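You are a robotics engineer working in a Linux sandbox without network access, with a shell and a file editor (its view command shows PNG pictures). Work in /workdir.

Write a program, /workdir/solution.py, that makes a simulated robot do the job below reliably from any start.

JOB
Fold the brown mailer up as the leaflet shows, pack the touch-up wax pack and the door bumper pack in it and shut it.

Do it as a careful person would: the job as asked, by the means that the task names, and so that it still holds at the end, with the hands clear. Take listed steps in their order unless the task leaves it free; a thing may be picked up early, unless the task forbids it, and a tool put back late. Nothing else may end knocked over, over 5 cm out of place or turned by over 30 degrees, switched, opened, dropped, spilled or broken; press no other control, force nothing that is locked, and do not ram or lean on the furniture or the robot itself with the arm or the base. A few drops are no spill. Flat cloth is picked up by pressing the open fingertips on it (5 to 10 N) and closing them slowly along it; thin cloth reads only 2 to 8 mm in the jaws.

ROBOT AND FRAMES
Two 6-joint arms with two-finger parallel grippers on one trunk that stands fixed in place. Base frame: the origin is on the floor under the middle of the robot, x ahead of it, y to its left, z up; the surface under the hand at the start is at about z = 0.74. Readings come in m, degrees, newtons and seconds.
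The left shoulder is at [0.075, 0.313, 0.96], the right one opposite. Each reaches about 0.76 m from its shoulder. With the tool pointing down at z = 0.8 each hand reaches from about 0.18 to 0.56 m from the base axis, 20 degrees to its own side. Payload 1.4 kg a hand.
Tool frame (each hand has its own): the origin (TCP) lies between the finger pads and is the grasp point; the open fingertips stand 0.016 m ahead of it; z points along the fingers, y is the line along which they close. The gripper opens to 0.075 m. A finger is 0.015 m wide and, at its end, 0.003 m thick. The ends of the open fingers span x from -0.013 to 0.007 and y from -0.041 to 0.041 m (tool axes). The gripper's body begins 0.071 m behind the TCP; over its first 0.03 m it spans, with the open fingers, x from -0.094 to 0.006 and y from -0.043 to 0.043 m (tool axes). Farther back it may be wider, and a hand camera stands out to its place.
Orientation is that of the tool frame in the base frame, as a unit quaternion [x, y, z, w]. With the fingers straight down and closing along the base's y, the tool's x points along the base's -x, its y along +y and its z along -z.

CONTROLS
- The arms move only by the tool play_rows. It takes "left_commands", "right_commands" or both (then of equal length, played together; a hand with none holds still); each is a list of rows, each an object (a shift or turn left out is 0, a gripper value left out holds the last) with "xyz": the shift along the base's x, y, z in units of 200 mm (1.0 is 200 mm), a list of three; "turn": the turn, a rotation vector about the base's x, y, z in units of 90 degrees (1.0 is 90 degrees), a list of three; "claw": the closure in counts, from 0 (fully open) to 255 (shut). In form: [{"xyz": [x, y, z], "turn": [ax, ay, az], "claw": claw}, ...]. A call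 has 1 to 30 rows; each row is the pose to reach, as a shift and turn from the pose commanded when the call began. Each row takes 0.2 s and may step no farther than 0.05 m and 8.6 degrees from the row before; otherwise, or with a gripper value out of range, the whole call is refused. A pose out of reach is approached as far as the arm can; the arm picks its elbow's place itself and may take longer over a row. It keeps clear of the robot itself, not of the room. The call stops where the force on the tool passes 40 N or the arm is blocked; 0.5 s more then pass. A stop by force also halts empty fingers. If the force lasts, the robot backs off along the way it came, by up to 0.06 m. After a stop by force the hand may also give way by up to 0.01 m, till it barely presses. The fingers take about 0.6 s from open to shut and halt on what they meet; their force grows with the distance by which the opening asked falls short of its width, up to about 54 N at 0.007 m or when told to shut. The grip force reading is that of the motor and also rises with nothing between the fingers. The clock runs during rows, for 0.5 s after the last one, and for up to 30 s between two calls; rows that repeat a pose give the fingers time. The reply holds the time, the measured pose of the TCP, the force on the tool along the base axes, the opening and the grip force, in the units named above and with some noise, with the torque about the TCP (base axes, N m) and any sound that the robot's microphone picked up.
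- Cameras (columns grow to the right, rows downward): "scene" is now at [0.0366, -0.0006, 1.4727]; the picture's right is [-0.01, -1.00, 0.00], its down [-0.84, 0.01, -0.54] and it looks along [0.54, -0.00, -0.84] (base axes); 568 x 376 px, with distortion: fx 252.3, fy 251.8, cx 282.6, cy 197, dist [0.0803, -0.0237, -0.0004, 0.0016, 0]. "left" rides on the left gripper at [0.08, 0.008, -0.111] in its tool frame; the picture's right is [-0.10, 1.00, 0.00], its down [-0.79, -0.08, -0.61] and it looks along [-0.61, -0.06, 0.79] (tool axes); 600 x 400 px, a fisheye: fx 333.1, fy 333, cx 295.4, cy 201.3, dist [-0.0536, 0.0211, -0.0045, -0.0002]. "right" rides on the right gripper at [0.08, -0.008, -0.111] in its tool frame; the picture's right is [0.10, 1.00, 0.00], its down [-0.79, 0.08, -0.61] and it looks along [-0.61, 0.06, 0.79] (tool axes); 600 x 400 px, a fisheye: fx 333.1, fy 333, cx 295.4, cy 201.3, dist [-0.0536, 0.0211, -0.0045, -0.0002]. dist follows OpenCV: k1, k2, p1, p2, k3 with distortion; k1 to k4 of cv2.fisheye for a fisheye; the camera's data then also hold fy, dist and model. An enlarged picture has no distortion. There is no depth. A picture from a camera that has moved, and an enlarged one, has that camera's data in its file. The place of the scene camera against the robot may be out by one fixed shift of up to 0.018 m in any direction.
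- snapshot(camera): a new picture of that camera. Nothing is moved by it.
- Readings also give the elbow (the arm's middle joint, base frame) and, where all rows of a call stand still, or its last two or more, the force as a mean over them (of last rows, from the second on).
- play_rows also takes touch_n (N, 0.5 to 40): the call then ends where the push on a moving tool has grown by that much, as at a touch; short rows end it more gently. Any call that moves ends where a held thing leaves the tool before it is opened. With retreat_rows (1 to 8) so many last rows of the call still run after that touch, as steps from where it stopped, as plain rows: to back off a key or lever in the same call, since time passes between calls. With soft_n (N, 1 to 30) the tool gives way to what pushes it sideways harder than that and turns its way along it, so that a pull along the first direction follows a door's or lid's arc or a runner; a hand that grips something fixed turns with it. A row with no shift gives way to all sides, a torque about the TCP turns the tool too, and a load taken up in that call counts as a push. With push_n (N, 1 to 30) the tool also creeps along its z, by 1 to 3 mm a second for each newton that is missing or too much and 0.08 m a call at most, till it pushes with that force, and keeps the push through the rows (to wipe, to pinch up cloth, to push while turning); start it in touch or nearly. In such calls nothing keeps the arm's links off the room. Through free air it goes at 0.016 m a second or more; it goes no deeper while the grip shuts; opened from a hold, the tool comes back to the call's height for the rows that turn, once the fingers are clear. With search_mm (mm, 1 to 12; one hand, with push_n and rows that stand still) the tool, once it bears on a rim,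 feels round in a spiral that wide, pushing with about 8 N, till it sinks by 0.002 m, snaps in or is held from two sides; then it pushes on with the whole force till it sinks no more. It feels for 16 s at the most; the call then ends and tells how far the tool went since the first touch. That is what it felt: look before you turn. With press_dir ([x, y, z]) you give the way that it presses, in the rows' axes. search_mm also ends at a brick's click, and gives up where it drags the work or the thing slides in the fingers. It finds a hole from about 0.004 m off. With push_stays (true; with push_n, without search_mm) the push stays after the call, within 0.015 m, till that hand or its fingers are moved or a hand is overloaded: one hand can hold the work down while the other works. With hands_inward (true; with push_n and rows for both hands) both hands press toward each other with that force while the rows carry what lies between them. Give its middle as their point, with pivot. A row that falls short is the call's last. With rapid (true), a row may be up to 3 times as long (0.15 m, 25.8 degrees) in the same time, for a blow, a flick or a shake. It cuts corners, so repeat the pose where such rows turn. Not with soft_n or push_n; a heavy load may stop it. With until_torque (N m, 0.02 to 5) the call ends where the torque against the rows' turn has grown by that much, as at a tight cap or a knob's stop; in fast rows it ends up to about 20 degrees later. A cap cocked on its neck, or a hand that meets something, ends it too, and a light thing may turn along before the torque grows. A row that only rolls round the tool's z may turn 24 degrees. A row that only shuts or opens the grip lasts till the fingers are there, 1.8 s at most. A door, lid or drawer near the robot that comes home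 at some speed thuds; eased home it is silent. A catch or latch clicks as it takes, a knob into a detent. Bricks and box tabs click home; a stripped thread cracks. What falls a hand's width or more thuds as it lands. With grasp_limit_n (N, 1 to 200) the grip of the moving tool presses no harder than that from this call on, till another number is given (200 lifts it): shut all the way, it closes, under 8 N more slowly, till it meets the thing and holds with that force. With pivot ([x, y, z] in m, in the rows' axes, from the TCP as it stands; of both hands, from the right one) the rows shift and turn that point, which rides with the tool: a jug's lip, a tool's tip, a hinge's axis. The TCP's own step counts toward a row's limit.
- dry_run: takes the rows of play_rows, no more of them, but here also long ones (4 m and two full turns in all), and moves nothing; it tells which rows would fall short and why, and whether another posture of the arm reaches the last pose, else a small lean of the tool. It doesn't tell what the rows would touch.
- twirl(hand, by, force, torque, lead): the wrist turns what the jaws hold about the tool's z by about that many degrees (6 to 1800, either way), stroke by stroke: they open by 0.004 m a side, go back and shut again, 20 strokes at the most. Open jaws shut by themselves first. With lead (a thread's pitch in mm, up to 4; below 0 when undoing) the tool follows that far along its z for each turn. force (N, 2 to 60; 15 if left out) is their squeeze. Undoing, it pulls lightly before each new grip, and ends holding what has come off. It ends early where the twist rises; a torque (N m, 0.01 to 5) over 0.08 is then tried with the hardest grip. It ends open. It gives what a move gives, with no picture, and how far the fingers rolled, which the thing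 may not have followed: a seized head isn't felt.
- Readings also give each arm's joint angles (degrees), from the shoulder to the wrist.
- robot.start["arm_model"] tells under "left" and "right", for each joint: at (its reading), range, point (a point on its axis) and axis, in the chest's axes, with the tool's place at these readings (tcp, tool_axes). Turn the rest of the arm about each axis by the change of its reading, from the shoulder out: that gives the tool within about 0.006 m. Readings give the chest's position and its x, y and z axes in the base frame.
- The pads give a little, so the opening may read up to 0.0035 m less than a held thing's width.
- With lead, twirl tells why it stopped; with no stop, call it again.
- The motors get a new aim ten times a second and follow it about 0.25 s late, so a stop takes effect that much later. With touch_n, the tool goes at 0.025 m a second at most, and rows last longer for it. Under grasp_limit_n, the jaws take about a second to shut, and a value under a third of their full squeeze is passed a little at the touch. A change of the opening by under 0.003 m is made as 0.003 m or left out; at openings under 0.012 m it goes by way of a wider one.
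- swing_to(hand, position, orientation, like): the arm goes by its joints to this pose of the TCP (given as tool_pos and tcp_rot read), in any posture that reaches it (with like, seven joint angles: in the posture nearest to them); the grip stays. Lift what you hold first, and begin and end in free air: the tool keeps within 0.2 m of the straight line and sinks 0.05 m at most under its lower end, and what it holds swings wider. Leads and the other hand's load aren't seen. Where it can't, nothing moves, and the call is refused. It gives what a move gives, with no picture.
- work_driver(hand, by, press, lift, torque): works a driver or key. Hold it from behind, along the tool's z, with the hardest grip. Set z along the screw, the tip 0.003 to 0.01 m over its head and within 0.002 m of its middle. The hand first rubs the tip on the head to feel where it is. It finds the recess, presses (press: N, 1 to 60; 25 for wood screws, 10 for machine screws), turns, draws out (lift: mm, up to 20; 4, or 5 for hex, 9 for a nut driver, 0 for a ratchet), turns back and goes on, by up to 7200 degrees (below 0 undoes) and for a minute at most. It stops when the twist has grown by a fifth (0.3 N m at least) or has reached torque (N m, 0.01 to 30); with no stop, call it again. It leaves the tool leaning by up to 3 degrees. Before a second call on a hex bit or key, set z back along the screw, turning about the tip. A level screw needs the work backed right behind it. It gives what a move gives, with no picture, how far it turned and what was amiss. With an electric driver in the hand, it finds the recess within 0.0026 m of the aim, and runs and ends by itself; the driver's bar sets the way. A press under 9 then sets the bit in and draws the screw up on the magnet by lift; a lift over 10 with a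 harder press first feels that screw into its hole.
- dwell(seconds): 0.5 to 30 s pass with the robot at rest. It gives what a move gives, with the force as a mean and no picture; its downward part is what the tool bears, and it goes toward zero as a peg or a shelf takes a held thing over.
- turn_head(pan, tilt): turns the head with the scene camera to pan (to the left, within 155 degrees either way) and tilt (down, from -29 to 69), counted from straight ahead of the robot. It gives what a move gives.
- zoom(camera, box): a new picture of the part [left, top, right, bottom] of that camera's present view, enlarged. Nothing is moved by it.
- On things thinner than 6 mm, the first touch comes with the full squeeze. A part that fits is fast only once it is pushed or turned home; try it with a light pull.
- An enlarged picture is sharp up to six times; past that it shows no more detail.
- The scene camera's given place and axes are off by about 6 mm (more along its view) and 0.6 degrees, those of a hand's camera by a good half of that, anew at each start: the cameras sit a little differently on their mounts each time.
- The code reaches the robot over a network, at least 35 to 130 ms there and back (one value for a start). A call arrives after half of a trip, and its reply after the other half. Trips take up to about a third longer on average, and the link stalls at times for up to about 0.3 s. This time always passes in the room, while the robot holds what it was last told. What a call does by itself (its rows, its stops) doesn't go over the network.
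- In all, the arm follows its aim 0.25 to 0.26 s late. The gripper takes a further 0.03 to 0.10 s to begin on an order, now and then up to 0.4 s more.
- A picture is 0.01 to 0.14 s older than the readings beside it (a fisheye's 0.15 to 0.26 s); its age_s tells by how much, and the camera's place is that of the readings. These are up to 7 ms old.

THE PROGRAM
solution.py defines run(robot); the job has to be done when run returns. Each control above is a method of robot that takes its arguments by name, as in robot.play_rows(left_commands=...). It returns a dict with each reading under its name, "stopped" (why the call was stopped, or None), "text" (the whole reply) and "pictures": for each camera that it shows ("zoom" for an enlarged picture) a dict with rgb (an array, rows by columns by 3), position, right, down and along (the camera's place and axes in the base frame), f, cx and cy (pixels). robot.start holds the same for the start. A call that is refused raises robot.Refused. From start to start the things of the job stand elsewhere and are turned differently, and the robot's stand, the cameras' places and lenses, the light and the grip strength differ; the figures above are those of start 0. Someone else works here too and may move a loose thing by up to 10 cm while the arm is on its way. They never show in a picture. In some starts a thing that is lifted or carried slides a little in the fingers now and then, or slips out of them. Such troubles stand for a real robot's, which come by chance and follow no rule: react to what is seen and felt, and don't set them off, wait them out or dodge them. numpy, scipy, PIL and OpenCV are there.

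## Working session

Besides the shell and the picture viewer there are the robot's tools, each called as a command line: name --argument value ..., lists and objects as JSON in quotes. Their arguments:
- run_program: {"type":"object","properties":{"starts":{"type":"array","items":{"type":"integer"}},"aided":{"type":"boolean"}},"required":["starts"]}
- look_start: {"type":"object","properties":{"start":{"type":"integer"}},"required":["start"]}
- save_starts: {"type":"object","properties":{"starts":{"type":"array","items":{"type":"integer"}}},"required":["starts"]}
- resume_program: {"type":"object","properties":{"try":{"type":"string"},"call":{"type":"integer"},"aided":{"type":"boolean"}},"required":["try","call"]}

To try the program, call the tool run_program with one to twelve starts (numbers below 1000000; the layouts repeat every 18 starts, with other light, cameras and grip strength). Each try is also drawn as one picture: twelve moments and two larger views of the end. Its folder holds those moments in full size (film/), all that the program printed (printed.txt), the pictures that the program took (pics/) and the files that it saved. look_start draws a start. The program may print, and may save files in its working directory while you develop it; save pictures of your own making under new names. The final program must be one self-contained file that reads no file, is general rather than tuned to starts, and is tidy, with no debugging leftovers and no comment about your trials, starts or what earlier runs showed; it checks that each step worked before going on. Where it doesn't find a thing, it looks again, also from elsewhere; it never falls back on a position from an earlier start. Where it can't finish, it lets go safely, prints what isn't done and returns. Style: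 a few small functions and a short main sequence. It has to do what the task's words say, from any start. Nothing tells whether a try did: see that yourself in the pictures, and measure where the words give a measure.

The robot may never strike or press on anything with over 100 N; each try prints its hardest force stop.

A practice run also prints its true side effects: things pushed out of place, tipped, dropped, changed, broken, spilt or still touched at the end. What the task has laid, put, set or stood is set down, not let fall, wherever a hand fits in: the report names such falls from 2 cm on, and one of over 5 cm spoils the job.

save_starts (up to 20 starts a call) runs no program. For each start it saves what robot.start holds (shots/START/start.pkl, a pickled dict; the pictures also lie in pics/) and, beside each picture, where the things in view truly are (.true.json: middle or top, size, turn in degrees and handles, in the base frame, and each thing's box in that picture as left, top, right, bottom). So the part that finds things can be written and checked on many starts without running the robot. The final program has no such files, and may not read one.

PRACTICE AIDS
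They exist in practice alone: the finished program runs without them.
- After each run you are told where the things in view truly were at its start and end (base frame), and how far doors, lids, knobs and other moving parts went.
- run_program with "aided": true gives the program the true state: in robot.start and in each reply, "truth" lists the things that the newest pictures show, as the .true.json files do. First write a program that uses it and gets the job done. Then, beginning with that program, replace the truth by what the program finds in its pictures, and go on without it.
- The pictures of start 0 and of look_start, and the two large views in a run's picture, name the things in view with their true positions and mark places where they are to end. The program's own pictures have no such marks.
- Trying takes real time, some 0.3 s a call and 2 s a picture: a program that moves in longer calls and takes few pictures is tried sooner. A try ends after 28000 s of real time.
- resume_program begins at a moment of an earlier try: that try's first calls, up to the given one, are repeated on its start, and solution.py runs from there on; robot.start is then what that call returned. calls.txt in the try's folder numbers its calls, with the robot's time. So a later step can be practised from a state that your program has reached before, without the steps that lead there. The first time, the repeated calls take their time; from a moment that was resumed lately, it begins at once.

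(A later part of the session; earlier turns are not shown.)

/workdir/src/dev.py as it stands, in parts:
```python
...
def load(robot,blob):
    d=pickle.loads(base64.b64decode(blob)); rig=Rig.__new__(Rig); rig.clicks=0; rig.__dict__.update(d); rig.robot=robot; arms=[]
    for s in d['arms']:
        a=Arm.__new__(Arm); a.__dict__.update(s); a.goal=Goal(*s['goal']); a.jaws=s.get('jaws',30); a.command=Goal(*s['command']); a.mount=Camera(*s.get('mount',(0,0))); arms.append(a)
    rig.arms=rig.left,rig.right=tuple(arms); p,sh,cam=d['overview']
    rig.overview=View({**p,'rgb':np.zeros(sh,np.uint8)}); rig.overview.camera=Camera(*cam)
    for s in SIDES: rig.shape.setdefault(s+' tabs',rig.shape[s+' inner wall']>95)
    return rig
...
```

```bash
cd /workdir; cat x.py xc.py src/dev.py mk.sh sm.sh rl.sh; cat src/g_pack.py src/h_shut.py
```

```text
STOP='none'; PEEK=False; FINE=('F','B','rt','ri','ro','lt','li','lo')
_roll=roll_side
def roll_side(rig,arm):
    global PEEK
    PEEK=True
    try: r=_roll(rig,arm)
    finally: PEEK=False
    return r
experiment=whole
_survey=survey
def diffs(rig):
    s=true_shape(rig); out=''
    if 'x' in s and hasattr(rig,'anchor'):
        keep=dict(rig.shape); follow(rig); t=rig.shape; rig.shape=keep
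        out='d(%+.0f %+.0f %+.1f)'%tuple(keep[k]-t[k] for k in('x','y','yaw'))+(' tilt%s'%s['tilt'] if s['tilt']>1 else '')
    for k,v in SHORT.items():
        a,b=rig.shape[k],s.get(k)
        if abs(a)>=1 or abs(b or 0)>=1: out+=' %s=%.0f'%(v,a)+('' if b is None else '/%.0f'%b if abs(a-b)>3 else '.')
    return '%.0f %.0f %.0f '%tuple(rig.shape[k] for k in('x','y','yaw'))+out
_shape_view=shape_view
def shape_view(rig,*a):
    rig.lastview=_shape_view(rig,*a); return rig.lastview
def survey(rig,outcomes=({},),worked=(),slip=7):
    before=dict(rig.shape); t=time.process_time()
    try: _survey(rig,outcomes,worked,slip)
    finally:
        v=rig.__dict__.pop('lastview',rig.overview)
        log(rig.n,'SV',diffs(rig),'ag',fmt(rig.__dict__.pop('agree',[]),2))
        pickle.dump(dict(picture=v.picture,camera=tuple(v.camera),before=before,shape=dict(rig.shape),outcomes=outcomes,worked=list(worked),slip=slip,truth=true_shape(rig)),open('sv_%03d.pkl'%rig.n,'wb'))
def mark(rig,action,arguments):
    name=action.__name__+''.join('_'+(a.side[0] if isinstance(a,Arm) else a.name[0]) for a in arguments if isinstance(a,(Arm,Pack)))
    if action.__name__==STOP: raise SystemExit
    rig.__dict__.pop('lastview',0); save(rig,'%03d_%s'%(rig.n,name))
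if_peek=peek
def peek(*a,**k):
    if PEEK: return if_peek(*a,**k)
def whole(rig):
    try:
        if not hasattr(rig,'anchor'):
            calibrate(rig); rig.anchor=(true_shape(rig),dict(rig.shape)); rig.packed=[]; tlog(rig,'cal')
        if not hasattr(rig,'near'): clear_table(rig)
        fold_box(rig); fill_box(rig); shut_box(rig); log('DONE')
    except Trouble as t:
        log('GAVE UP',t); back_off(rig)
    except SystemExit: log('STOPPED')


# ================================================================ DEV
import pickle, base64, traceback, time
SHORT={'front wall':'F','back wall':'B','left front ear':'lfe','right front ear':'rfe','left back ear':'lbe','right back ear':'rbe','left outer wall':'lo','left wall top':'lt','left inner wall':'li','right outer wall':'ro','right wall top':'rt','right inner wall':'ri','lid':'L','left lid wing':'lw','right lid wing':'rw','tuck flap':'T'}
FINE=()
LOG=open('log.txt','w'); REC=[]; PICS=[]
def fmt(x,n=0):
    if isinstance(x,(np.ndarray,list,tuple)): return ' '.join(fmt(v,n) for v in x)
    if isinstance(x,(float,np.floating)): return '%.*f'%(n,x)
    return str(x)
def log(*a,n=1): print(*[fmt(x,n) for x in a],file=LOG,flush=True)
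_call=Rig.call
def call(rig,name,**k):
    r=_call(rig,name,**k); rig.n=getattr(rig,'n',0)+1
    extra=[l for l in r['text'].split('\n') if l.strip() and not l.startswith(('left_','right_','time','chest','head','taken')) and 'joints allow' not in l and 'its own' not in l and 'stops so far' not in l]
    if r['stopped'] or extra: log(rig.n,name,r['stopped'],str(extra)[-260:])
    if r.get('truth') and r.get('pictures'): rig.truth={t['name']:t for t in r['truth']}
    if name in('play_rows','dwell'):
        rig.last={k:v for k,v in r.items() if k not in('text','truth','pictures')}
        REC.append(dict(n=rig.n,r=rig.last,arms={a.side:dict(q=a.joints,aim=a.aim,drift=a.drift,cmd=tuple(a.command)[:2],goal=tuple(a.goal)) for a in rig.arms if a.side+'_commands' in k}))
    return r
Rig.call=call
def true_shape(rig):
    T=getattr(rig,'truth',{}); m=T.get('brown mailer'); s={k:T['brown mailer '+k]['now'] for k in SHORT if 'brown mailer '+k in T}
    if m: s.update(x=m['centre'][0]*1e3,y=m['centre'][1]*1e3,yaw=(m['yaw']+270)%360-180,tilt=m['tilt'],z=m['centre'][2]*1e3)
    def slope(*names):
        for n in names:
            t=T.get('brown mailer '+n)
            if t and m:
                a=np.array(t['axis'])*(1 if n.startswith('left') else -1)*(-1 if 'front' in n else 1); u=spin(0,0,s['yaw'])@(-1 if 'front' in n else 1,0,0)
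                return float(np.degrees(np.arctan2(a[2],a@u)))
    for k,names in ('back wall',('left back ear','right back ear')),('front wall',('left front ear','right front ear')):
        if k not in s and slope(*names) is not None: s[k]=slope(*names)
    w=slope('left lid wing','right lid wing')
    if 'lid' not in s and w is not None and 'back wall' in s: s['lid']=(w-s['back wall']+90)%360-90
    return s
def tlog(rig,tag=''):
    s=true_shape(rig)
    log(rig.n,tag,'TRUE',[s.get(k,'?') for k in('x','y','yaw')],'tilt %s z %s'%(s['tilt'],s['z']) if s.get('tilt') or s.get('z',0)>742.5 else '',' '.join(('%s=%.1f' if v in FINE else '%s=%.0f')%(v,s[k]) for k,v in SHORT.items() if abs(s.get(k,0))>=1),n=0)
def peek(rig,tag='',at=(0,0,30),half=130):
    c=rig.goal(np.array(at,float),DOWN).tip
    v=scene_view(rig,[c+(0,half,0),c-(0,half,0)],0); tlog(rig,tag); PICS.append((rig.n,tag,dict(rig.shape),true_shape(rig),tuple(v.camera))); return v
def show(rig,arm,tag=''):
    Y=spin(0,0,rig.shape['yaw']); t,R=arm.true_pose()
    log(rig.n,tag,arm.side[0],'tip',fmt(rig.place_of(arm),1),'err',fmt((t-arm.goal.tip)@Y,1),'rot',fmt(turn_between(arm.goal.axes,R)@Y,1),'F',fmt(np.array(rig.last[arm.side+'_force'])@Y),'w',fmt(arm.width,1))
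def follow(rig):
    """take the mailer's pose from the truth, as a change since calibration"""
    s=true_shape(rig); a,b=rig.anchor; d=b['yaw']-a['yaw']; p=spin(0,0,d)@[s['x']-a['x'],s['y']-a['y'],0]
    rig.shape.update(x=b['x']+p[0],y=b['y']+p[1],yaw=s['yaw']+d)
def save(rig,name):
    d={k:v for k,v in rig.__dict__.items() if k!='robot'}
    o=rig.overview; d['overview']=({k:v for k,v in o.picture.items() if k!='rgb'},o.colours.shape,tuple(o.camera))
    d['arms']=[{**a.__dict__,'mount':tuple(a.mount),'goal':tuple(a.goal),'command':tuple(a.command)} for a in rig.arms]; del d['left'],d['right']
    pickle.dump(d,open('ck_%s.pkl'%name,'wb')); log('==',name)
def load(robot,blob):
    d=pickle.loads(base64.b64decode(blob)); rig=Rig.__new__(Rig); rig.clicks=0; rig.__dict__.update(d); rig.robot=robot; arms=[]
    for s in d['arms']:
        a=Arm.__new__(Arm); a.__dict__.update(s); a.goal=Goal(*s['goal']); a.jaws=s.get('jaws',30); a.command=Goal(*s['command']); a.mount=Camera(*s.get('mount',(0,0))); arms.append(a)
    rig.arms=rig.left,rig.right=tuple(arms); p,sh,cam=d['overview']
    rig.overview=View({**p,'rgb':np.zeros(sh,np.uint8)}); rig.overview.camera=Camera(*cam)
    for s in SIDES: rig.shape.setdefault(s+' tabs',rig.shape[s+' inner wall']>95)
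    return rig
def run(robot):
    rig=load(robot,CHECKPOINT) if CHECKPOINT else Rig(robot)
    try: experiment(rig)
    except Exception: log(traceback.format_exc()[-700:])
    pickle.dump((REC,PICS),open('rec.pkl','wb'))
#!/bin/bash
# ./mk.sh [checkpoint file]
cd /workdir; cat src/[a-i]_*.py > core.py
{ cat core.py src/dev.py xc.py x.py; if [ -n "$1" ]; then echo "CHECKPOINT='$(base64 -w0 $1)'"; else echo "CHECKPOINT=None"; fi; } > solution.py
python3 -m py_compile solution.py
#!/bin/bash
# ./sm.sh NNN: one line per start: repeated actions, troubles, outcome
for r in $(ls -d runs/$1_*); do echo "## ${r#runs/}: $(grep -E "^==|TROUBLE|GAVE|DONE|Error|passed its|blocked" $r/log.txt | sed -E 's/== //; s/\(the readings.*//; s/; the commanded.*//; s/a move was cut short.*//; s/play_rows stopped in row//; s/the force on the tool passed its limit at//; s/_(front_wall|back_wall|box|side|pack|lid)//' | tr '\n' ' ' | cut -c1-${W:-800})"; done
#!/bin/bash
# ./rl.sh rundir from-regex nth [head]: compact log of one attempt
awk "/^==/{on=0} /^== .*$2/{c++; if(c==$3)on=1} on" runs/$1/log.txt | sed -E "s/ (${X:-lfe|lbe|L|rw})=\S*//g; s/ rot [^F]*F/ F/; s/\(the readings.*//; s/; the commanded.*//" | if [ -z "$E" ]; then sed 's/ err [^F]*F/ F/'; else cat; fi | grep -vE "${V:-^[0-9]+ f[0-9]|TROUBLE}" | awk '/TRUE/{sub(/^[0-9]+ +/,""); if(!ENVIRON["P"]) sub(/TRUE [^ ]+ [^ ]+ [^ ]+ /,""); printf " |%s",$0; next} {printf "\n%s",$0}' | cut -c1-${W:-180} | sed -n "${4:-1,40}p"; echo


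# ---------------------------------------------------------------- the packs

Pack = namedtuple("Pack", "name length width green")
Place = namedtuple("Place", "middle yaw misfit")
PACKS = Pack("touch-up wax pack", 110, 45, True), Pack("door bumper pack", 85, 52, False)
PACK_HEIGHT = 18.0


def fit_pack(pack, cells, eye, level):
    """The place at which a pack lying on that level best casts the outline of these cells."""
    ways = np.array([(cos(angle), sin(angle)) for angle in range(0, 360, 10)])
    extents, fits = (cells @ ways.T).max(0), []
    middle = np.array([*(cells.max(0) + cells.min(0)) / 2, TABLE + level + PACK_HEIGHT / 2])
    box = (np.mgrid[:2, :2, :2].reshape(3, 8).T - 0.5) * (pack.length, pack.width, PACK_HEIGHT)
    for yaw in range(0, 180, 2):
        rays = middle + box @ spin(0, 0, yaw).T - eye
        outline = (eye + rays * (middle[2] - eye[2]) / rays[:, 2:])[:, :2]
        shift, misfit = np.linalg.lstsq(ways, extents - (outline @ ways.T).max(0), rcond=None)[:2]
        fits.append(Place(middle + (*shift, 0), yaw, np.sqrt(misfit[0] / len(ways))))
    return min(fits, key=lambda fit: fit.misfit)


def packs_in(view, pack, worst, level=0):
    """The places where a picture seems to show the pack, known by its colour and size; the likeliest first."""
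    colours, shown = top_view(view, level + PACK_HEIGHT / 2)
    red, green, blue = np.moveaxis(colours, -1, 0)
    tinted = shown & (np.maximum(green, blue) - red > 0.2) & ((green > blue) == pack.green)
    count, blobs = cv2.connectedComponents(cv2.dilate(np.uint8(tinted), np.ones((5, 5))))
    patches = [np.argwhere(tinted & (blobs == blob)) * TABLE_CELL + TABLE_CORNER for blob in range(1, count)]
    fits = [fit_pack(pack, cells, view.camera.origin, level) for cells in patches if len(cells) > 60]
    log('  pack_in', pack.name, [tuple(fit) for fit in fits])
    return sorted((fit for fit in fits if fit.misfit < worst), key=lambda fit: fit.misfit)


def hand_view(rig, arm):
    view = View(rig.call("snapshot", camera=arm.side)["pictures"][arm.side])
    tip, axes = arm.true_pose()
    view.camera = Camera(tip + axes @ arm.mount.origin, axes @ arm.mount.axes)
    return view


def find_pack(rig, pack):
    """Looks for a pack on either half of the table and closely at what may be it; then with the hands' cameras."""
    for sign in 1, -1:
        half = scene_view(rig, [(x, sign * y, TABLE) for x in (230, 700) for y in (-60, 540)], 0)
        for rough in packs_in(half, pack, 40)[:3]:
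            for place in packs_in(scene_view(rig, [rough.middle + (0, y, 0) for y in (-130, 130)], 0), pack, 7):
                return place
    for arm in rig.arms:
        for x, y in (300, 330), (400, 430), (470, 300):
            rig.move({arm: [Goal(np.array([x, arm.sign * y, 920.0]), DOWN, jaws=OPEN)]})
            for place in packs_in(hand_view(rig, arm), pack, 15):
                return place
        park(rig, arm)
    raise Trouble(f"the {pack.name} is not to be seen")


def grasp_axes(arm, place):
    """Tool axes that close across a pack, tilted along it no more than the reach asks for; and that tilt."""
    for tilt in range(0, 45, 5):
        for roll in sorted((-arm.sign * place.yaw + turns * 180 for turns in (-1, 0, 1)), key=lambda roll: abs(roll - 25))[:2]:
            axes = posture(arm, roll=roll)
            axes = axes @ spin(0, tilt * np.sign(axes[:, 0] @ (place.middle - arm.pivots[1])), 0)
            if arm.reaches(place.middle, axes):
                return axes, tilt
    raise Trouble("a pack lies out of reach")


def nearer_arm(rig, place):
    return rig.left if place.middle[1] > rig.shape["y"] else rig.right


def holds(arm, pack):
    return arm.jaws == 0 and abs(arm.width - pack.width + 1) < 6


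def pick_pack(rig, arm, pack, place):
    """Takes a pack across its width, after a close look; returns the tool's tilt."""
    for _ in range(4):
        axes, tilt = grasp_axes(arm, place)
        rig.move({arm: [Goal(place.middle - 75 * axes[:, 2], axes, jaws=OPEN)]})
        expected, place = place, next(iter(packs_in(hand_view(rig, arm), pack, 25)), None)
        if not place or np.linalg.norm(place.middle - expected.middle) > 130:
            raise Trouble(f"the {pack.name} is no longer there")
        if place.misfit < 7 and np.linalg.norm(place.middle - expected.middle) < 25 and abs(sin(place.yaw - expected.yaw)) < 0.3:
            break
    else:
        raise Trouble(f"the {pack.name} can't be made out")
    axes, tilt = grasp_axes(arm, place)
    rig.move({arm: [Goal(place.middle + rise * UP, axes, -push * UP) for rise, push in ((30, 0), (0, 0), (-13, 3))]}, 8)
    show(rig, arm, 'table')
    rig.move({arm: [Goal(arm.goal.tip * (1, 1, 0) + (arm.true_pose()[0][2] + 6) * UP, axes)] * 3}, 8)
    rig.move({arm: [arm.goal._replace(jaws=0)] * 6}, grasp_limit_n=12); show(rig, arm, 'closed g%.0f' % arm.squeeze)
    carry_pack(rig, arm, pack, [arm.goal._replace(tip=arm.goal.tip + 16 * UP)], 10)
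    return tilt


def carry_pack(rig, arm, pack, route, pace):
    rig.move({arm: route}, pace); show(rig, arm, 'carried g%.0f' % arm.squeeze)
    if not holds(arm, pack):
        raise Trouble(f"the {pack.name} is not in the fingers")


def release_pack(rig, arm, pack):
    rig.move({arm: [arm.goal._replace(force=0 * UP, jaws=pack.width + 8)] * 4}, grasp_limit_n=200)


def lay_aside(rig, arm, pack):
    """Sets the pack in the hand down on a spot in easy reach and clear of the card."""
    def merit(spot):
        clearance = np.linalg.norm(card - spot, axis=1).min()
        return 100 * arm.reaches(spot, held.axes) + min(clearance, 90) - 0.2 * np.linalg.norm(spot[:2] - (420, arm.sign * 370))
    card, held = placed_marks(rig.shape, rig.overview.camera.origin).points, arm.goal
    spot = max((np.array([x, arm.sign * y, TABLE]) for x in (380, 420, 460) for y in (370, 410, 450)), key=merit)
    carry_pack(rig, arm, pack, [Goal(spot + (held.tip[2] - TABLE) * UP, held.axes)], 15)
    rig.move({arm: [Goal(spot + 12 * UP, held.axes), Goal(spot + 4 * UP, held.axes, -2 * UP)]}, 6)
    release_pack(rig, arm, pack)
    draw_back(rig, arm)


def put_in_box(rig, arm, pack, level):
    """Lowers the pack between the lid and the front wall onto that level."""
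    def inside(u, v, height, pitch, press=0, jaws=None):
        return rig.goal((u, arm.sign * v, height), posture(arm, 0, pitch, 0, 90), -press * UP, jaws)
    carry_pack(rig, arm, pack, [inside(-5, 260, 30, 16)], 20)
    carry_pack(rig, arm, pack, [inside(-5, 200, 100, 16), inside(-5, 8, 100, 16)], 20); peek(rig, 'over', (0, 0, 60), 170)
    rig.move({arm: [inside(0, 8, 62, 15), inside(6, 8, level + 28, 12), inside(9, 8, level + 12, 10), inside(9, 8, level + 9, 10, 2)]}, 6)
    show(rig, arm, 'down'); peek(rig, 'down', (0, 0, 60), 170)
    release_pack(rig, arm, pack); show(rig, arm, 'open')
    rig.move({arm: [inside(5, 8, level + 35, 12), inside(-3, 8, 100, 16)]}, 8)
    rig.move({arm: [inside(-10, 200, 150, 16)]})


def clear_pack(rig, pack, place):
    arm = nearer_arm(rig, place)
    pick_pack(rig, arm, pack, place)
    lay_aside(rig, arm, pack)


def stow_pack(rig, pack, level):
    """Puts a pack in the box, or, if it lies too far off for an upright grasp, nearer by."""
    place = find_pack(rig, pack)
    arm = nearer_arm(rig, place)
    if pick_pack(rig, arm, pack, place) > 10:
        lay_aside(rig, arm, pack)
    else:
        put_in_box(rig, arm, pack, level)


def lies_in_box(rig, pack, level):
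    for place in packs_in(shape_view(rig, [rig.shape], 0), pack, 9, level):
        u, v, _ = (place.middle - on_table(rig.shape, 0 * UP)) @ spin(0, 0, rig.shape["yaw"])
        log('  in box', u, v, place.yaw - rig.shape['yaw'])
        return abs(u - 8) < 16 and abs(v) < 24
    return False


# ---------------------------------------------------------------- shutting the box

def carry_box(rig, target):
    """Pinches the front wall and slides the box to the target x, y and yaw."""
    def grip(jaws=0):
        return rig.goal(on_flap(rig, "front wall", 90, 42, -22), posture(rig.right, 38, 0, 0, 90), jaws=jaws)
    start, route = rig.shape, []
    enter(rig, rig.right, grip(32))
    rig.move({rig.right: [grip()] * 6}, grasp_limit_n=30)
    for part in np.linspace(0, 1, 5):
        rig.shape = {**start, **{name: start[name] + part * (target[name] - start[name]) for name in target}}
        route.append(grip())
    rig.move({rig.right: route}, 8)
    let_go(rig, rig.right)


def tuck_grip(rig, arm, angle=0, press=0, jaws=0):
    """A goal with the fingers on either side of the tuck flap, bent to an angle."""
    axes = spin(0, -angle, 0) @ posture(arm, 42, 0, 0, 90)
    return rig.goal(on_flap(rig, "tuck flap", angle, 30, arm.sign * 24), axes, press * np.array([0.15 * sin(angle), 0, -1]), jaws)


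def hold_tuck(rig, arm):
    enter(rig, arm, tuck_grip(rig, arm, jaws=45))
    rig.move({arm: [tuck_grip(rig, arm)] * 6}, grasp_limit_n=30)
    rig.move({arm: [tuck_grip(rig, arm, 0, 7)]}, 8); show(rig, arm, 'tuck held')


def fold_wing(rig, arm):
    hold_tuck(rig, rig.other(arm))
    swing_flap(rig, arm, f"{arm.side} lid wing", 185, lambda _: posture(arm, 55, 0, 10, 110), 4)
    let_go(rig, rig.other(arm))


def fold_tuck(rig, arm):
    hold_tuck(rig, arm)
    rig.move({arm: [tuck_grip(rig, arm, angle, 6) for angle in np.linspace(13, 80, 6)]}, 8); show(rig, arm, 'twisted')
    rig.call("dwell", seconds=8); peek(rig, 'twisted', (30, 0, 120), 200)
    rig.move({arm: [tuck_grip(rig, arm, angle, press) for angle, press in ((62, 3), (48, 0))]}, 8)
    let_go(rig, arm)


def corner_goal(rig, point, toward, pitch, jaws, lid, along, across):
    """A goal that puts one open finger of the right hand at a point and pushes along the lid and across it."""
    axes = spin(0, -pitch, 0) @ posture(rig.right, 42 - pitch / 2, 0, 0, 90)
    force = spin(0, -lid, 0) @ (-across, 0, -along)
    return pad_goal(rig, point + spin(0, -pitch, 0) @ (0, 0, 3.5), axes, (toward, 0, 0), force, jaws)


def astride(rig, lid, tuck, along=0, across=0, gap=0):
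    """A goal with one fingertip on the tuck flap and the other on the lid."""
    rig.shape["lid"] = lid
    front, rear = on_flap(rig, "tuck flap", tuck, 37, 0, 2.5 + gap), on_flap(rig, "lid", lid, 74, 0, 2.5)
    pitch = max(6, np.degrees(np.arctan2(*(rear - front)[[2, 0]])) - 5)
    return corner_goal(rig, front, 1, pitch, min(64, np.linalg.norm(rear - front)), lid, along, across)


def on_lid(rig, lid, pitch, jaws, along, across):
    return corner_goal(rig, on_flap(rig, "lid", lid, 74, 0, 2.5), -1, pitch, jaws, lid, along, across)


def shut_lid(rig):
    """Takes the corner of lid and tuck flap between the fingers and steers it in, while the other hand backs the box."""
    def steer(goals, lead):
        rig.move({right: [goal._replace(tip=goal.tip + lead) for goal in goals],
                  left: [backing._replace(force=-0.5 * goal.force * (1, 1, 0)) for goal in goals]}, 12)
        show(rig, right, 'steer'); peek(rig, '', (0, 0, 90), 190)
        return np.clip(lead + 0.7 * (goals[-1].tip - right.true_pose()[0]), -15, 15)
    left, right = rig.arms
    lid, rest = rig.shape["lid"], rig.shape["tuck flap"]
    backing = rig.goal((63, 2, 46), posture(left, 58, 0, -26, 10))
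    rig.move({left: [backing._replace(tip=backing.tip + (-20, 150, 90))]})
    rig.move({left: [backing._replace(tip=backing.tip + (9, 0, 0)), backing]}, 12)
    enter(rig, right, astride(rig, lid, rest, gap=6), 50)
    stages = (max(lid, 20), rest + 3, 0.5, 0.4), (38, rest + 10, 1.2, 0.5), (46, rest + 22, 2.4, 0.2), (48, 92, 4.6, -0.2)
    lead = steer([astride(rig, *stage) for stage in stages], np.zeros(3))
    for stage in (50, 105, 5, 0.4), (53, 111, 5, 1), (59, 112, 5, 1.2), (65, 111, 5, 1.4), (71, 109, 4.5, 1.6):
        lead = steer([astride(rig, *stage)], lead)
    for stage in (74, 28, 48, 3, 2.4), (77, 14, 54, 0, 3), (84, 10, 56, 0, 3), (92, 10, 56, 0, 7):
        lead = 0.6 * lead
        steer([on_lid(rig, *stage)], lead)
    rig.call("dwell", seconds=10)
    rig.move({right: [Goal(right.true_pose()[0] + rise * UP, right.goal.axes) for rise in (3, 60)]}, 8)
    draw_back(rig, left)
```

```bash
cd /workdir; ./sm.sh 100; ls runs | tail -12
```

```text
## 100_start10: 054_clear_d 069_slide 075_slide 080_lift 106_bend 126_slide 132_crack 147_slide 152_bend 157  10 (right hand):  40 N  TROUBLE  161_bend 184_fold_ears_r 216_fold_ears_l 248_carry 255_fold_ears_l 274_fold_ears_l 293_fold_ears_l GAVE UP the left front ear stays unfolded 
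## 100_start12: 054_slide 059_lift 084_bend 104_slide 109_crack 124_slide 129_bend 152_carry 159_fold_ears_r 191_fold_ears_l 223_raise_r 247_roll_r 293_raise_l 318_raise_l 342_roll_l 372_carry 379_stow_t 396_stow_d 414_fold_wing_l 434_fold_wing_r 454_fold_tuck_r 464_carry 471_shut DONE 
## 100_start13: 051_clear_t 068_clear_d 083_slide 089_lift 114_bend 134_slide 140_crack 155_slide 160_bend 183_carry 190_fold_ears_r 222_fold_ears_l 254_raise_r 278_roll_r 350_roll_r 379  7 (right hand): the arm was blocked (hand on something outside) 386_roll_r 450_carry 457_roll_r GAVE UP the right tabs stays unfolded 
## 100_start14: 054_clear_d 069_slide 075_lift 100_bend 120_slide 126_slide 131_crack 146_slide 151_bend 156  10 (right hand):  40 N  TROUBLE  160_bend 165  9 (right hand):  40 N  TROUBLE  169_bend 174  10 (right hand):  40 N  TROUBLE  178_bend 183  10 (right hand):  40 N  TROUBLE  GAVE UP the front wall stays unfolded 
## 100_start6: 051_clear_t TROUBLE the touch-up wax pack is not in the fingers 062_clear_t 079_slide 085_lift 110_bend 129_slide 135_slide 140_crack 155_slide 160_bend 183_carry 190_fold_ears_r 222_fold_ears_l 254_raise_r 278_roll_r 307_raise_l 331_roll_l 360_carry 367_stow_t 384_stow_d 402_fold_wing_l 422_fold_wing_r 442_fold_tuck_r 454_carry 463_carry GAVE UP the mailer's shape can't be made out 
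## 100_start7: 054_clear_d 069_slide 075_slide 080_lift 105_bend 125_slide 130_crack 145_slide 150_bend 172_carry 179_fold_ears_r 211_fold_ears_l 243_raise_r 267_roll_r 338_roll_r 400_roll_r 462_roll_r GAVE UP the right tabs stays unfolded 
## 100_start8: 051_clear_t 068_slide 074_slide 079_lift 105_bend 125_slide 130_crack 145_slide 150_crack 165_slide 170_crack 185_bend 208_fold_ears_r 240_fold_ears_l 272_raise_r 297_roll_r 326_raise_l 351_roll_l 380_carry 387_stow_t TROUBLE the touch-up wax pack is not in the fingers 399_stow_t 416_stow_d TROUBLE a pack lies out of reach 427_stow_d TROUBLE a pack lies out of reach 438_stow_d TROUBLE  457_stow_d 475_fold_wing_l 495_fold_wing_r 515_fold_tuck_r 525_carry 532_shut DONE 
097_start4
097_start5
097_start9
098_start1
099_start1
100_start10
100_start12
100_start13
100_start14
100_start6
100_start7
100_start8
```

```bash
cd /workdir; X='lfe|lbe|L|rw|lw' V=TROUBLE ./rl.sh 100_start7 roll_side_r 1 1,60
```

```text
== 267_roll_side_r
273 f0.6 r tip 3.1 -154.7 86.4 F -1 -1 -4 w 60.4
274 f0.7 r tip 4.6 -126.6 90.9 F -0 -2 -4 w 60.4
275 f1.3 r tip 6.6 -106.0 85.6 F -2 -2 2 w 60.0
276 f2.5 r tip 14.2 -92.7 79.5 F -2 -3 5 w 60.4
277 f3.9 r tip 20.5 -84.3 70.1 F -3 -2 3 w 60.4 |level  F=76.0 B=70.9 rfe=111 rbe=109 ro=94.8 rt=53.6 ri=17.6
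281 on ears l tip 7.0 78.9 65.8 F -4 -1 18 w 74.9 |on ears  F=80.8 B=67.2 rfe=103 rbe=105 ro=92.3 rt=60.0 ri=17.3
283 drawn l tip 3.9 78.6 57.1 F -6 1 20 w 30.8 | F=85.4 B=90.6 rfe=90 rbe=90 ro=90.3 rt=63.1 ri=16.8
285 eased l tip 4.1 78.4 58.2 F -2 1 17 w 33.4 | F=83.6 B=89.0 rfe=90 rbe=90 ro=90.4 rt=63.2 ri=16.7
287 rolled r tip 19.6 -77.0 41.0 F -4 -3 2 w 36.1 | F=83.6 B=89.1 rfe=90 rbe=90 ro=90.2 rt=90.1 ri=49.2
290 down r tip 24.4 -90.3 22.9 F -4 -1 19 w 13.3 | F=84.9 B=87.4 rfe=90 rbe=90 ro=89.7 rt=70.4 ri=106.1
292 press10 j14.0 g0 r tip 24.6 -90.5 23.2 F -2 0 9 w 12.9 | F=84.9 B=87.4 rfe=90 rbe=90 ro=89.7 rt=70.2 ri=106.2
294 press10 j0.0 g60 r tip 24.4 -91.5 23.4 F -3 -0 9 w 8.4 | F=84.9 B=87.2 rfe=90 rbe=90 ro=90.0 rt=69.0 ri=111.0
296 press17 j0.0 g60 r tip 23.2 -92.0 22.2 F -0 -0 14 w 8.4 | F=84.9 B=87.3 rfe=90 rbe=90 ro=90.1 rt=69.0 ri=111.0
298 press17 j14.0 g1 r tip 22.9 -90.9 21.9 F 0 -0 16 w 14.4 | F=84.9 B=87.4 rfe=90 rbe=90 ro=90.0 rt=69.9 ri=106.7
300 press10 j14.0 g0 r tip 23.8 -90.4 23.0 F 0 -1 11 w 14.4 | F=84.9 B=87.4 rfe=90 rbe=90 ro=89.7 rt=70.3 ri=106.3
302 press10 j0.0 g60 r tip 24.2 -91.2 23.2 F -2 1 8 w 8.4 | F=84.9 B=87.3 rfe=90 rbe=90 ro=90.1 rt=70.9 ri=109.3
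304 press19 j0.0 g60 r tip 22.4 -92.5 21.6 F 1 0 15 w 8.4 | F=84.9 B=87.4 rfe=90 rbe=90 ro=90.0 rt=70.9 ri=109.2
306 press19 j14.0 g0 r tip 21.9 -90.7 21.0 F -1 -0 18 w 14.4 | F=84.9 B=87.4 rfe=90 rbe=90 ro=89.8 rt=69.8 ri=108.8
308 press10 j14.0 g0 r tip 23.5 -89.2 22.8 F -1 -0 10 w 14.4 | F=84.9 B=87.5 rfe=90 rbe=90 ro=89.8 rt=69.8 ri=108.8
310 press10 j0.0 g60 r tip 23.9 -91.4 23.0 F -2 -1 9 w 8.4 | F=85.4 B=87.4 rfe=90 rbe=90 ro=90.0 rt=69.5 ri=110.6
312 press22 j0.0 g60 r tip 22.0 -92.9 21.1 F 0 0 18 w 8.4 | F=85.4 B=87.4 rfe=90 rbe=90 ro=90.0 rt=69.5 ri=110.6
314 press22 j14.0 g0 r tip 22.0 -90.6 20.9 F 0 1 16 w 14.1 | F=85.4 B=87.5 rfe=90 rbe=90 ro=89.8 rt=69.9 ri=108.7
316 press10 j14.0 g0 r tip 23.6 -89.2 22.9 F -1 1 8 w 14.4 | F=85.4 B=87.5 rfe=90 rbe=90 ro=89.8 rt=69.8 ri=108.7
318 press10 j0.0 g60 r tip 23.7 -91.3 23.0 F -2 -1 9 w 8.4 | F=85.4 B=86.7 rfe=90 rbe=90 ro=90.2 rt=68.2 ri=111.8
320 press22 j0.0 g60 r tip 22.0 -92.7 21.1 F -1 0 18 w 8.4 | F=85.4 B=86.9 rfe=90 rbe=90 ro=90.1 rt=68.4 ri=111.7
322 press22 j14.0 g18 r tip 21.5 -89.4 20.0 F 0 -0 20 w 16.0 | F=85.4 B=87.0 rfe=90 rbe=90 ro=89.8 rt=73.7 ri=97.8
324 press10 j14.0 g16 r tip 23.2 -87.6 21.9 F 1 -1 12 w 15.6 | F=85.4 B=87.0 rfe=90 rbe=90 ro=89.7 rt=73.5 ri=98.4
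326 press10 j0.0 g43 r tip 22.7 -89.9 22.5 F -0 -0 8 w 8.4 | F=85.4 B=87.2 rfe=90 rbe=90 ro=89.9 rt=70.5 ri=109.6
328 press24 j0.0 g44 r tip 21.5 -91.9 20.3 F 1 -0 17 w 8.4 | F=85.4 B=87.2 rfe=90 rbe=90 ro=89.9 rt=70.5 ri=109.6
330 press24 j14.0 g0 r tip 21.4 -89.9 20.6 F 0 1 18 w 14.4 | F=85.4 B=87.2 rfe=90 rbe=90 ro=89.7 rt=70.0 ri=108.5 |unrolled  F=85.4 B=87.3 rfe=90 rbe=90 ro=89.8 rt=69.5 ri=108.7
338 SV 411 -1 -3 d(-0 -0 +0.2) F=85. B=88. rfe=86/90 rbe=85/90 ro=89. rt=70. ri=109. ag 0.26
```

```bash
cd /workdir; X='lfe|lbe|L|rw|lw' V=TROUBLE ./rl.sh 100_start13 roll_side_r 1 1,60
```

```text
== 278_roll_side_r
284 f0.9 r tip 5.9 -156.0 84.3 F 0 -2 -4 w 60.3
285 f1.1 r tip 5.2 -127.4 89.6 F -2 -1 -4 w 60.3
286 f1.7 r tip 6.3 -106.2 85.2 F -3 -3 2 w 60.3
287 f3.1 r tip 14.4 -94.1 79.9 F -3 -7 5 w 60.3
288 f3.9 r tip 18.5 -85.1 67.3 F -2 -4 5 w 60.3 |level  F=77.4 B=70.5 rfe=113 rbe=110 ro=94.5 rt=57.9 ri=20.2
292 on ears l tip 0.1 79.8 65.3 F -4 -1 18 w 74.6 |on ears  F=77.3 B=70.7 rfe=103 rbe=107 ro=93.0 rt=62.4 ri=18.3
294 drawn l tip -1.6 79.4 56.1 F -3 2 21 w 30.4 | F=92.3 B=85.4 rfe=90 rbe=90 ro=90.2 rt=66.2 ri=18.0
296 eased l tip -2.2 79.2 57.5 F -3 1 17 w 33.5 | F=90.6 B=83.9 rfe=90 rbe=90 ro=90.4 rt=66.4 ri=17.7
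298 rolled r tip 18.8 -77.3 38.9 F -3 -4 4 w 35.6 | F=91.1 B=84.1 rfe=90 rbe=90 ro=90.2 rt=90.6 ri=51.9
301 play_rows stopped in row 6 (right hand): the held thing left the tool
302 down r tip 26.5 -88.9 23.4 F -3 -1 18 w 12.5 | F=91.1 B=85.3 rfe=90 rbe=90 ro=90.3 rt=69.2 ri=106.5
304 press10 j14.0 g3 r tip 27.1 -88.9 24.1 F -1 2 8 w 12.5 | F=91.1 B=85.2 rfe=90 rbe=90 ro=90.2 rt=69.1 ri=106.6
306 press10 j0.0 g52 r tip 26.8 -90.3 24.1 F -1 -1 8 w 8.3 | F=91.1 B=85.3 rfe=90 rbe=90 ro=90.1 rt=69.0 ri=111.1
308 press17 j0.0 g52 r tip 25.4 -91.0 22.6 F 0 1 13 w 8.3 | F=91.1 B=85.3 rfe=90 rbe=90 ro=90.1 rt=69.0 ri=111.1
310 press17 j14.0 g0 r tip 24.9 -89.5 22.0 F 1 1 14 w 14.3 | F=91.1 B=85.3 rfe=90 rbe=90 ro=90.1 rt=69.5 ri=108.7
312 press10 j14.0 g0 r tip 26.5 -89.4 23.7 F -1 -0 11 w 14.3 | F=91.1 B=85.3 rfe=90 rbe=90 ro=89.8 rt=69.8 ri=108.4
314 press10 j0.0 g52 r tip 26.6 -90.5 24.1 F -1 -0 8 w 8.3 | F=91.1 B=85.3 rfe=90 rbe=90 ro=90.0 rt=70.4 ri=109.7
316 press19 j0.0 g53 r tip 24.2 -91.0 21.6 F 0 -1 15 w 8.3 | F=91.1 B=85.3 rfe=90 rbe=90 ro=90.0 rt=70.5 ri=109.7
318 press19 j14.0 g1 r tip 23.6 -89.1 21.3 F -1 0 16 w 14.6 | F=91.1 B=85.2 rfe=90 rbe=90 ro=90.1 rt=69.4 ri=109.2
320 press10 j14.0 g0 r tip 26.2 -89.3 23.6 F -1 -1 9 w 14.3 | F=91.1 B=85.2 rfe=90 rbe=90 ro=89.9 rt=69.7 ri=108.9
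322 press10 j0.0 g52 r tip 25.9 -90.2 23.4 F -2 -2 9 w 8.3 | F=91.1 B=85.2 rfe=90 rbe=90 ro=90.0 rt=69.9 ri=110.2
324 press22 j0.0 g52 r tip 23.3 -91.5 21.1 F 1 1 18 w 8.3 | F=91.1 B=85.2 rfe=90 rbe=90 ro=90.0 rt=69.9 ri=110.2
326 press22 j14.0 g0 r tip 23.1 -88.9 20.6 F -1 -1 19 w 14.6 | F=91.1 B=85.2 rfe=90 rbe=90 ro=89.9 rt=69.9 ri=108.6
328 press10 j14.0 g0 r tip 25.6 -88.7 23.5 F -2 -2 10 w 14.3 | F=91.1 B=85.2 rfe=90 rbe=90 ro=89.8 rt=69.8 ri=108.6
330 press10 j0.0 g52 r tip 25.4 -89.7 23.7 F -1 -1 11 w 8.3 | F=91.1 B=85.2 rfe=90 rbe=90 ro=90.3 rt=67.8 ri=112.1
332 press22 j0.0 g52 r tip 22.8 -90.0 21.3 F 0 -0 17 w 8.3 | F=91.1 B=85.2 rfe=90 rbe=90 ro=90.3 rt=67.9 ri=112.1
334 press22 j14.0 g11 r tip 22.5 -87.4 20.8 F 0 -0 17 w 15.1 | F=91.1 B=85.2 rfe=90 rbe=90 ro=90.2 rt=71.8 ri=100.6
336 press10 j14.0 g10 r tip 25.5 -87.8 23.2 F 1 1 7 w 15.1 | F=91.1 B=85.2 rfe=90 rbe=90 ro=90.2 rt=71.6 ri=101.0
338 press10 j0.0 g43 r tip 25.5 -89.8 23.3 F 0 1 8 w 8.6 | F=91.1 B=85.3 rfe=90 rbe=90 ro=90.0 rt=69.1 ri=111.0
340 press24 j0.0 g43 r tip 22.8 -90.5 21.0 F 1 1 16 w 8.6 | F=91.1 B=85.3 rfe=90 rbe=90 ro=90.0 rt=69.1 ri=110.9
342 press24 j14.0 g16 r tip 22.0 -88.5 19.8 F 1 1 17 w 15.3 | F=91.1 B=85.3 rfe=90 rbe=90 ro=89.8 rt=73.0 ri=99.1 |unrolled  F=91.3 B=85.4 rfe=88 rbe=86 ro=49.6 rt=50.7 ri=65.6
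350 SV 407 -0 -2 d(-1 +0 +0.1) F=84. B=82. rfe=87. rbe=87. ro=54. rt=50. ri=65. ag 0.21
```

```bash
cd /workdir; for s in 6 8 12; do for side in r l; do X='lfe|lbe|L|rw|lw|rfe|rbe' V='TROUBLE|^[0-9]+ f[0-9]|on ears|drawn|eased' W=200 ./rl.sh 100_start$s roll_side_$side 1 1,16 | cut -c1-150; done; done
```

```text
== 278_roll_side_r |level  F=72.6 B=69.2 ro=96.8 rt=51.1 ri=16.7 | F=90.6 B=90.6 ro=90.4 rt=62.7 ri=15.8 | F=89.4 B=88.9 ro=90.4 rt=62.9 ri=15.7
298 rolled r tip 18.5 -76.5 39.9 F -5 -5 4 w 37.1 | F=89.4 B=88.8 ro=90.4 rt=99.5 ri=38.9
301 play_rows None ['heard: click, click']
301 down r tip 27.2 -91.7 22.7 F -2 -1 14 w 14.4 | F=89.4 B=89.1 ro=90.0 rt=93.7 ri=85.7
307 SV 409 1 -1 d(-2 +1 +0.3) F=90. B=90 ro=90. rt=80/94 ri=100/86 ag 0.21


== 331_roll_side_l |level  F=89.5 B=89.4 lo=90.4 lt=73.1 li=16.8 ro=89.6 rt=93.7 ri=85.7
344 rolled l tip 18.0 76.5 39.7 F -3 2 3 w 37.4 | F=89.5 B=89.2 lo=90.3 lt=99.1 li=39.1 ro=89.6 rt=93.7 ri=85.7
347 down l tip 32.4 79.7 31.5 F -5 1 15 w 14.4 | F=89.5 B=89.2 lo=89.3 lt=74.3 li=97.5 ro=89.6 rt=93.7 ri=85.7
349 press10 j14.0 g8 l tip 32.4 80.1 32.4 F -0 -1 6 w 14.0 | F=89.5 B=89.2 lo=89.3 lt=74.2 li=97.7 ro=89.6 rt=93.7 ri=85.7
351 press10 j0.0 g55 l tip 32.6 81.1 32.2 F 1 -2 6 w 8.6 |tilt 2 z 744.0 F=89.5 B=89.2 lo=89.9 lt=71.4 li=108.8 ro=89.6 rt=93.7 ri=85.7
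353 press17 j0.0 g56 l tip 30.8 81.1 30.2 F 1 -2 12 w 8.6 |tilt 2 z 744.0 F=89.5 B=89.2 lo=89.9 lt=71.4 li=108.7 ro=89.6 rt=93.7 ri=85.7
355 play_rows None ['heard: click, click']
355 press17 j14.0 g2 l tip 18.6 89.5 17.9 F 0 -1 12 w 14.8 |tilt 1 z 742.0 F=89.5 B=89.2 lo=89.6 lt=92.2 li=88.2 ro=89.6 rt=93.7 ri=85.7
360 SV 417 1 4 d(-2 +1 +1.1) F=89. B=88 lo=90. lt=80/91 li=100/88 ro=90. rt=80/94 ri=100/86 ag 0.22


== 297_roll_side_r |level  F=78.5 B=71.0 ro=93.4 rt=58.0 ri=22.2 | F=91.7 B=91.4 ro=90.2 rt=64.8 ri=20.0 | F=90.0 B=89.7 ro=90.3 rt=64.9 ri=19.9
317 rolled r tip 18.0 -76.5 39.3 F -3 -4 3 w 37.2 | F=90.0 B=89.7 ro=90.3 rt=99.0 ri=40.3
320 play_rows None ['heard: click, click']
320 down r tip 25.4 -90.5 22.1 F -4 -0 16 w 13.0 | F=90.6 B=89.4 ro=89.8 rt=94.6 ri=84.8
326 SV 412 -4 0 d(-1 -0 +0.4) F=90. B=90. ro=90. rt=80/95 ri=100/85 ag 0.24


== 351_roll_side_l |level  F=90.4 B=89.4 lo=90.4 lt=66.0 li=16.9 ro=89.6 rt=94.5 ri=84.8
364 rolled l tip 17.4 76.2 39.2 F -3 2 5 w 35.7 | F=90.4 B=89.2 lo=89.9 lt=98.8 li=40.7 ro=89.6 rt=94.5 ri=84.8
367 down l tip 22.0 86.1 21.7 F -5 5 18 w 14.6 | F=90.4 B=89.2 lo=89.6 lt=71.2 li=103.9 ro=89.6 rt=94.5 ri=84.8
369 press10 j14.0 g0 l tip 22.3 86.2 22.4 F -2 1 10 w 14.6 | F=90.4 B=89.2 lo=89.6 lt=70.6 li=104.4 ro=89.6 rt=94.5 ri=84.8
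371 press10 j0.0 g55 l tip 22.2 86.2 22.3 F -1 -2 9 w 8.4 |tilt 2 z 745.0 F=90.3 B=88.2 lo=89.8 lt=75.5 li=104.8 ro=89.6 rt=94.5 ri=84.8
373 press17 j0.0 g55 l tip 20.2 86.7 20.4 F -1 -0 14 w 8.4 |tilt 2 z 745.0 F=90.3 B=88.2 lo=89.8 lt=75.4 li=104.8 ro=89.6 rt=94.5 ri=84.8
375 play_rows None ['heard: click, click']
375 press17 j14.0 g0 l tip 20.0 87.7 18.9 F 1 -1 13 w 14.3 |tilt 5 z 750.0 F=90.3 B=89.0 lo=89.6 lt=90.5 li=89.3 ro=89.6 rt=94.5 ri=84.8
380 SV 417 -3 1 d(-1 -0 +0.2) F=90. B=89. lo=90. lt=80/90 li=100/89 ro=90. rt=80/94 ri=100/85 ag 0.23


== 247_roll_side_r |level  F=74.9 B=71.7 ro=95.3 rt=56.3 ri=20.7 | F=86.6 B=90.8 ro=90.3 rt=65.4 ri=18.8 | F=85.4 B=89.1 ro=90.4 rt=65.5 ri=18.8
267 rolled r tip 17.7 -77.6 38.3 F -4 -4 3 w 35.5 | F=85.4 B=89.1 ro=90.3 rt=97.4 ri=44.3
270 play_rows stopped in row 13 (right hand): the held thing left the tool
271 down r tip 20.6 -91.7 22.1 F -6 -2 21 w 13.1 | F=86.0 B=89.4 ro=89.9 rt=69.9 ri=108.5
273 press10 j14.0 g0 r tip 21.0 -92.0 22.8 F -1 1 12 w 13.1 | F=86.0 B=89.4 ro=89.8 rt=69.9 ri=108.5
275 press10 j0.0 g59 r tip 21.1 -91.7 23.0 F -2 -1 10 w 8.3 | F=86.0 B=89.4 ro=90.2 rt=69.1 ri=111.0
277 press17 j0.0 g59 r tip 19.4 -91.5 21.7 F -2 -1 16 w 8.3 | F=86.0 B=89.4 ro=90.2 rt=69.1 ri=111.0
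279 press17 j14.0 g0 r tip 19.6 -89.8 21.2 F -3 -1 18 w 14.7 | F=86.0 B=89.4 ro=89.9 rt=69.8 ri=108.8
281 press10 j14.0 g0 r tip 20.8 -90.1 22.7 F -1 -1 11 w 14.4 | F=86.0 B=89.4 ro=89.8 rt=69.8 ri=108.8
283 press10 j0.0 g59 r tip 20.8 -91.5 22.3 F -1 -0 11 w 8.6 | F=86.0 B=89.2 ro=90.3 rt=76.2 ri=104.1
285 press19 j0.0 g60 r tip 19.0 -91.7 20.4 F -3 -1 19 w 8.6 | F=86.0 B=89.3 ro=90.3 rt=76.2 ri=104.1
287 play_rows None ['heard: click, click']
287 press19 j14.0 g0 r tip 18.3 -89.7 18.3 F -2 -0 18 w 14.7 | F=86.0 B=89.4 ro=90.4 rt=89.6 ri=90.5
293 SV 411 -2 -2 d(-0 -1 +0.4) F=88. B=90. ro=90. rt=80/89 ri=100/90 ag 0.23


== 342_roll_side_l |level  F=88.0 B=89.6 lo=90.4 lt=63.8 li=20.7 ro=89.6 rt=88.9 ri=90.5
355 rolled l tip 18.8 77.8 33.7 F -2 1 3 w 36.8 | F=88.0 B=89.6 lo=90.3 lt=99.1 li=44.4 ro=89.6 rt=88.9 ri=90.5
358 play_rows stopped in row 6 (left hand): the held thing left the tool
359 down l tip 21.1 90.9 22.7 F -6 3 24 w 13.4 | F=87.7 B=89.6 lo=90.1 lt=69.8 li=108.8 ro=89.6 rt=88.9 ri=90.5
361 press10 j14.0 g1 l tip 21.2 91.0 23.2 F -2 1 11 w 13.4 | F=87.7 B=89.6 lo=89.9 lt=69.6 li=108.9 ro=89.6 rt=88.9 ri=90.5
363 press10 j0.0 g60 l tip 21.8 91.3 23.4 F -2 0 10 w 8.3 | F=87.4 B=89.6 lo=90.1 lt=71.4 li=108.7 ro=89.6 rt=88.9 ri=90.5
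365 press17 j0.0 g59 l tip 20.6 91.7 22.3 F -4 1 18 w 8.3 | F=87.4 B=89.6 lo=90.1 lt=71.4 li=108.7 ro=89.6 rt=88.8 ri=90.5
367 play_rows None ['heard: click, click']
367 press17 j14.0 g0 l tip 20.2 90.9 20.0 F -2 -1 14 w 14.4 |tilt 2 z 744.0 F=89.0 B=89.6 lo=89.6 lt=91.9 li=88.5 ro=89.6 rt=88.8 ri=90.5
372 SV 411 4 -2 d(+0 -1 -0.1) F=89. B=89. lo=90. lt=80/91 li=100/88 ro=90. rt=80/89 ri=100/90 ag 0.21
```

```bash
cd /workdir; tail -3 runs/100_start7/calls.txt | cut -c1-200; sed -n 265,268p runs/100_start7/calls.txt | cut -c1-200; python3 - <<'E'
import pickle
for f in ('runs/100_start7/ck_267_roll_side_r.pkl','runs/100_start13/ck_278_roll_side_r.pkl'):
    d=pickle.load(open(f,'rb')); print(d['last']['time'], d['overview'][0]['position'], d['n'])
E
```

```text
522 941.0 s play_rows
523 944.4 s play_rows
524 944.4 s zoom
265 584.5 s play_rows
266 587.9 s play_rows
267 587.9 s zoom
268 593.1 s play_rows
587.9 [ 2.9300e-02 -1.0000e-04  1.4661e+00] 267
607.1 [2.9400e-02 1.0000e-04 1.4661e+00] 278
```

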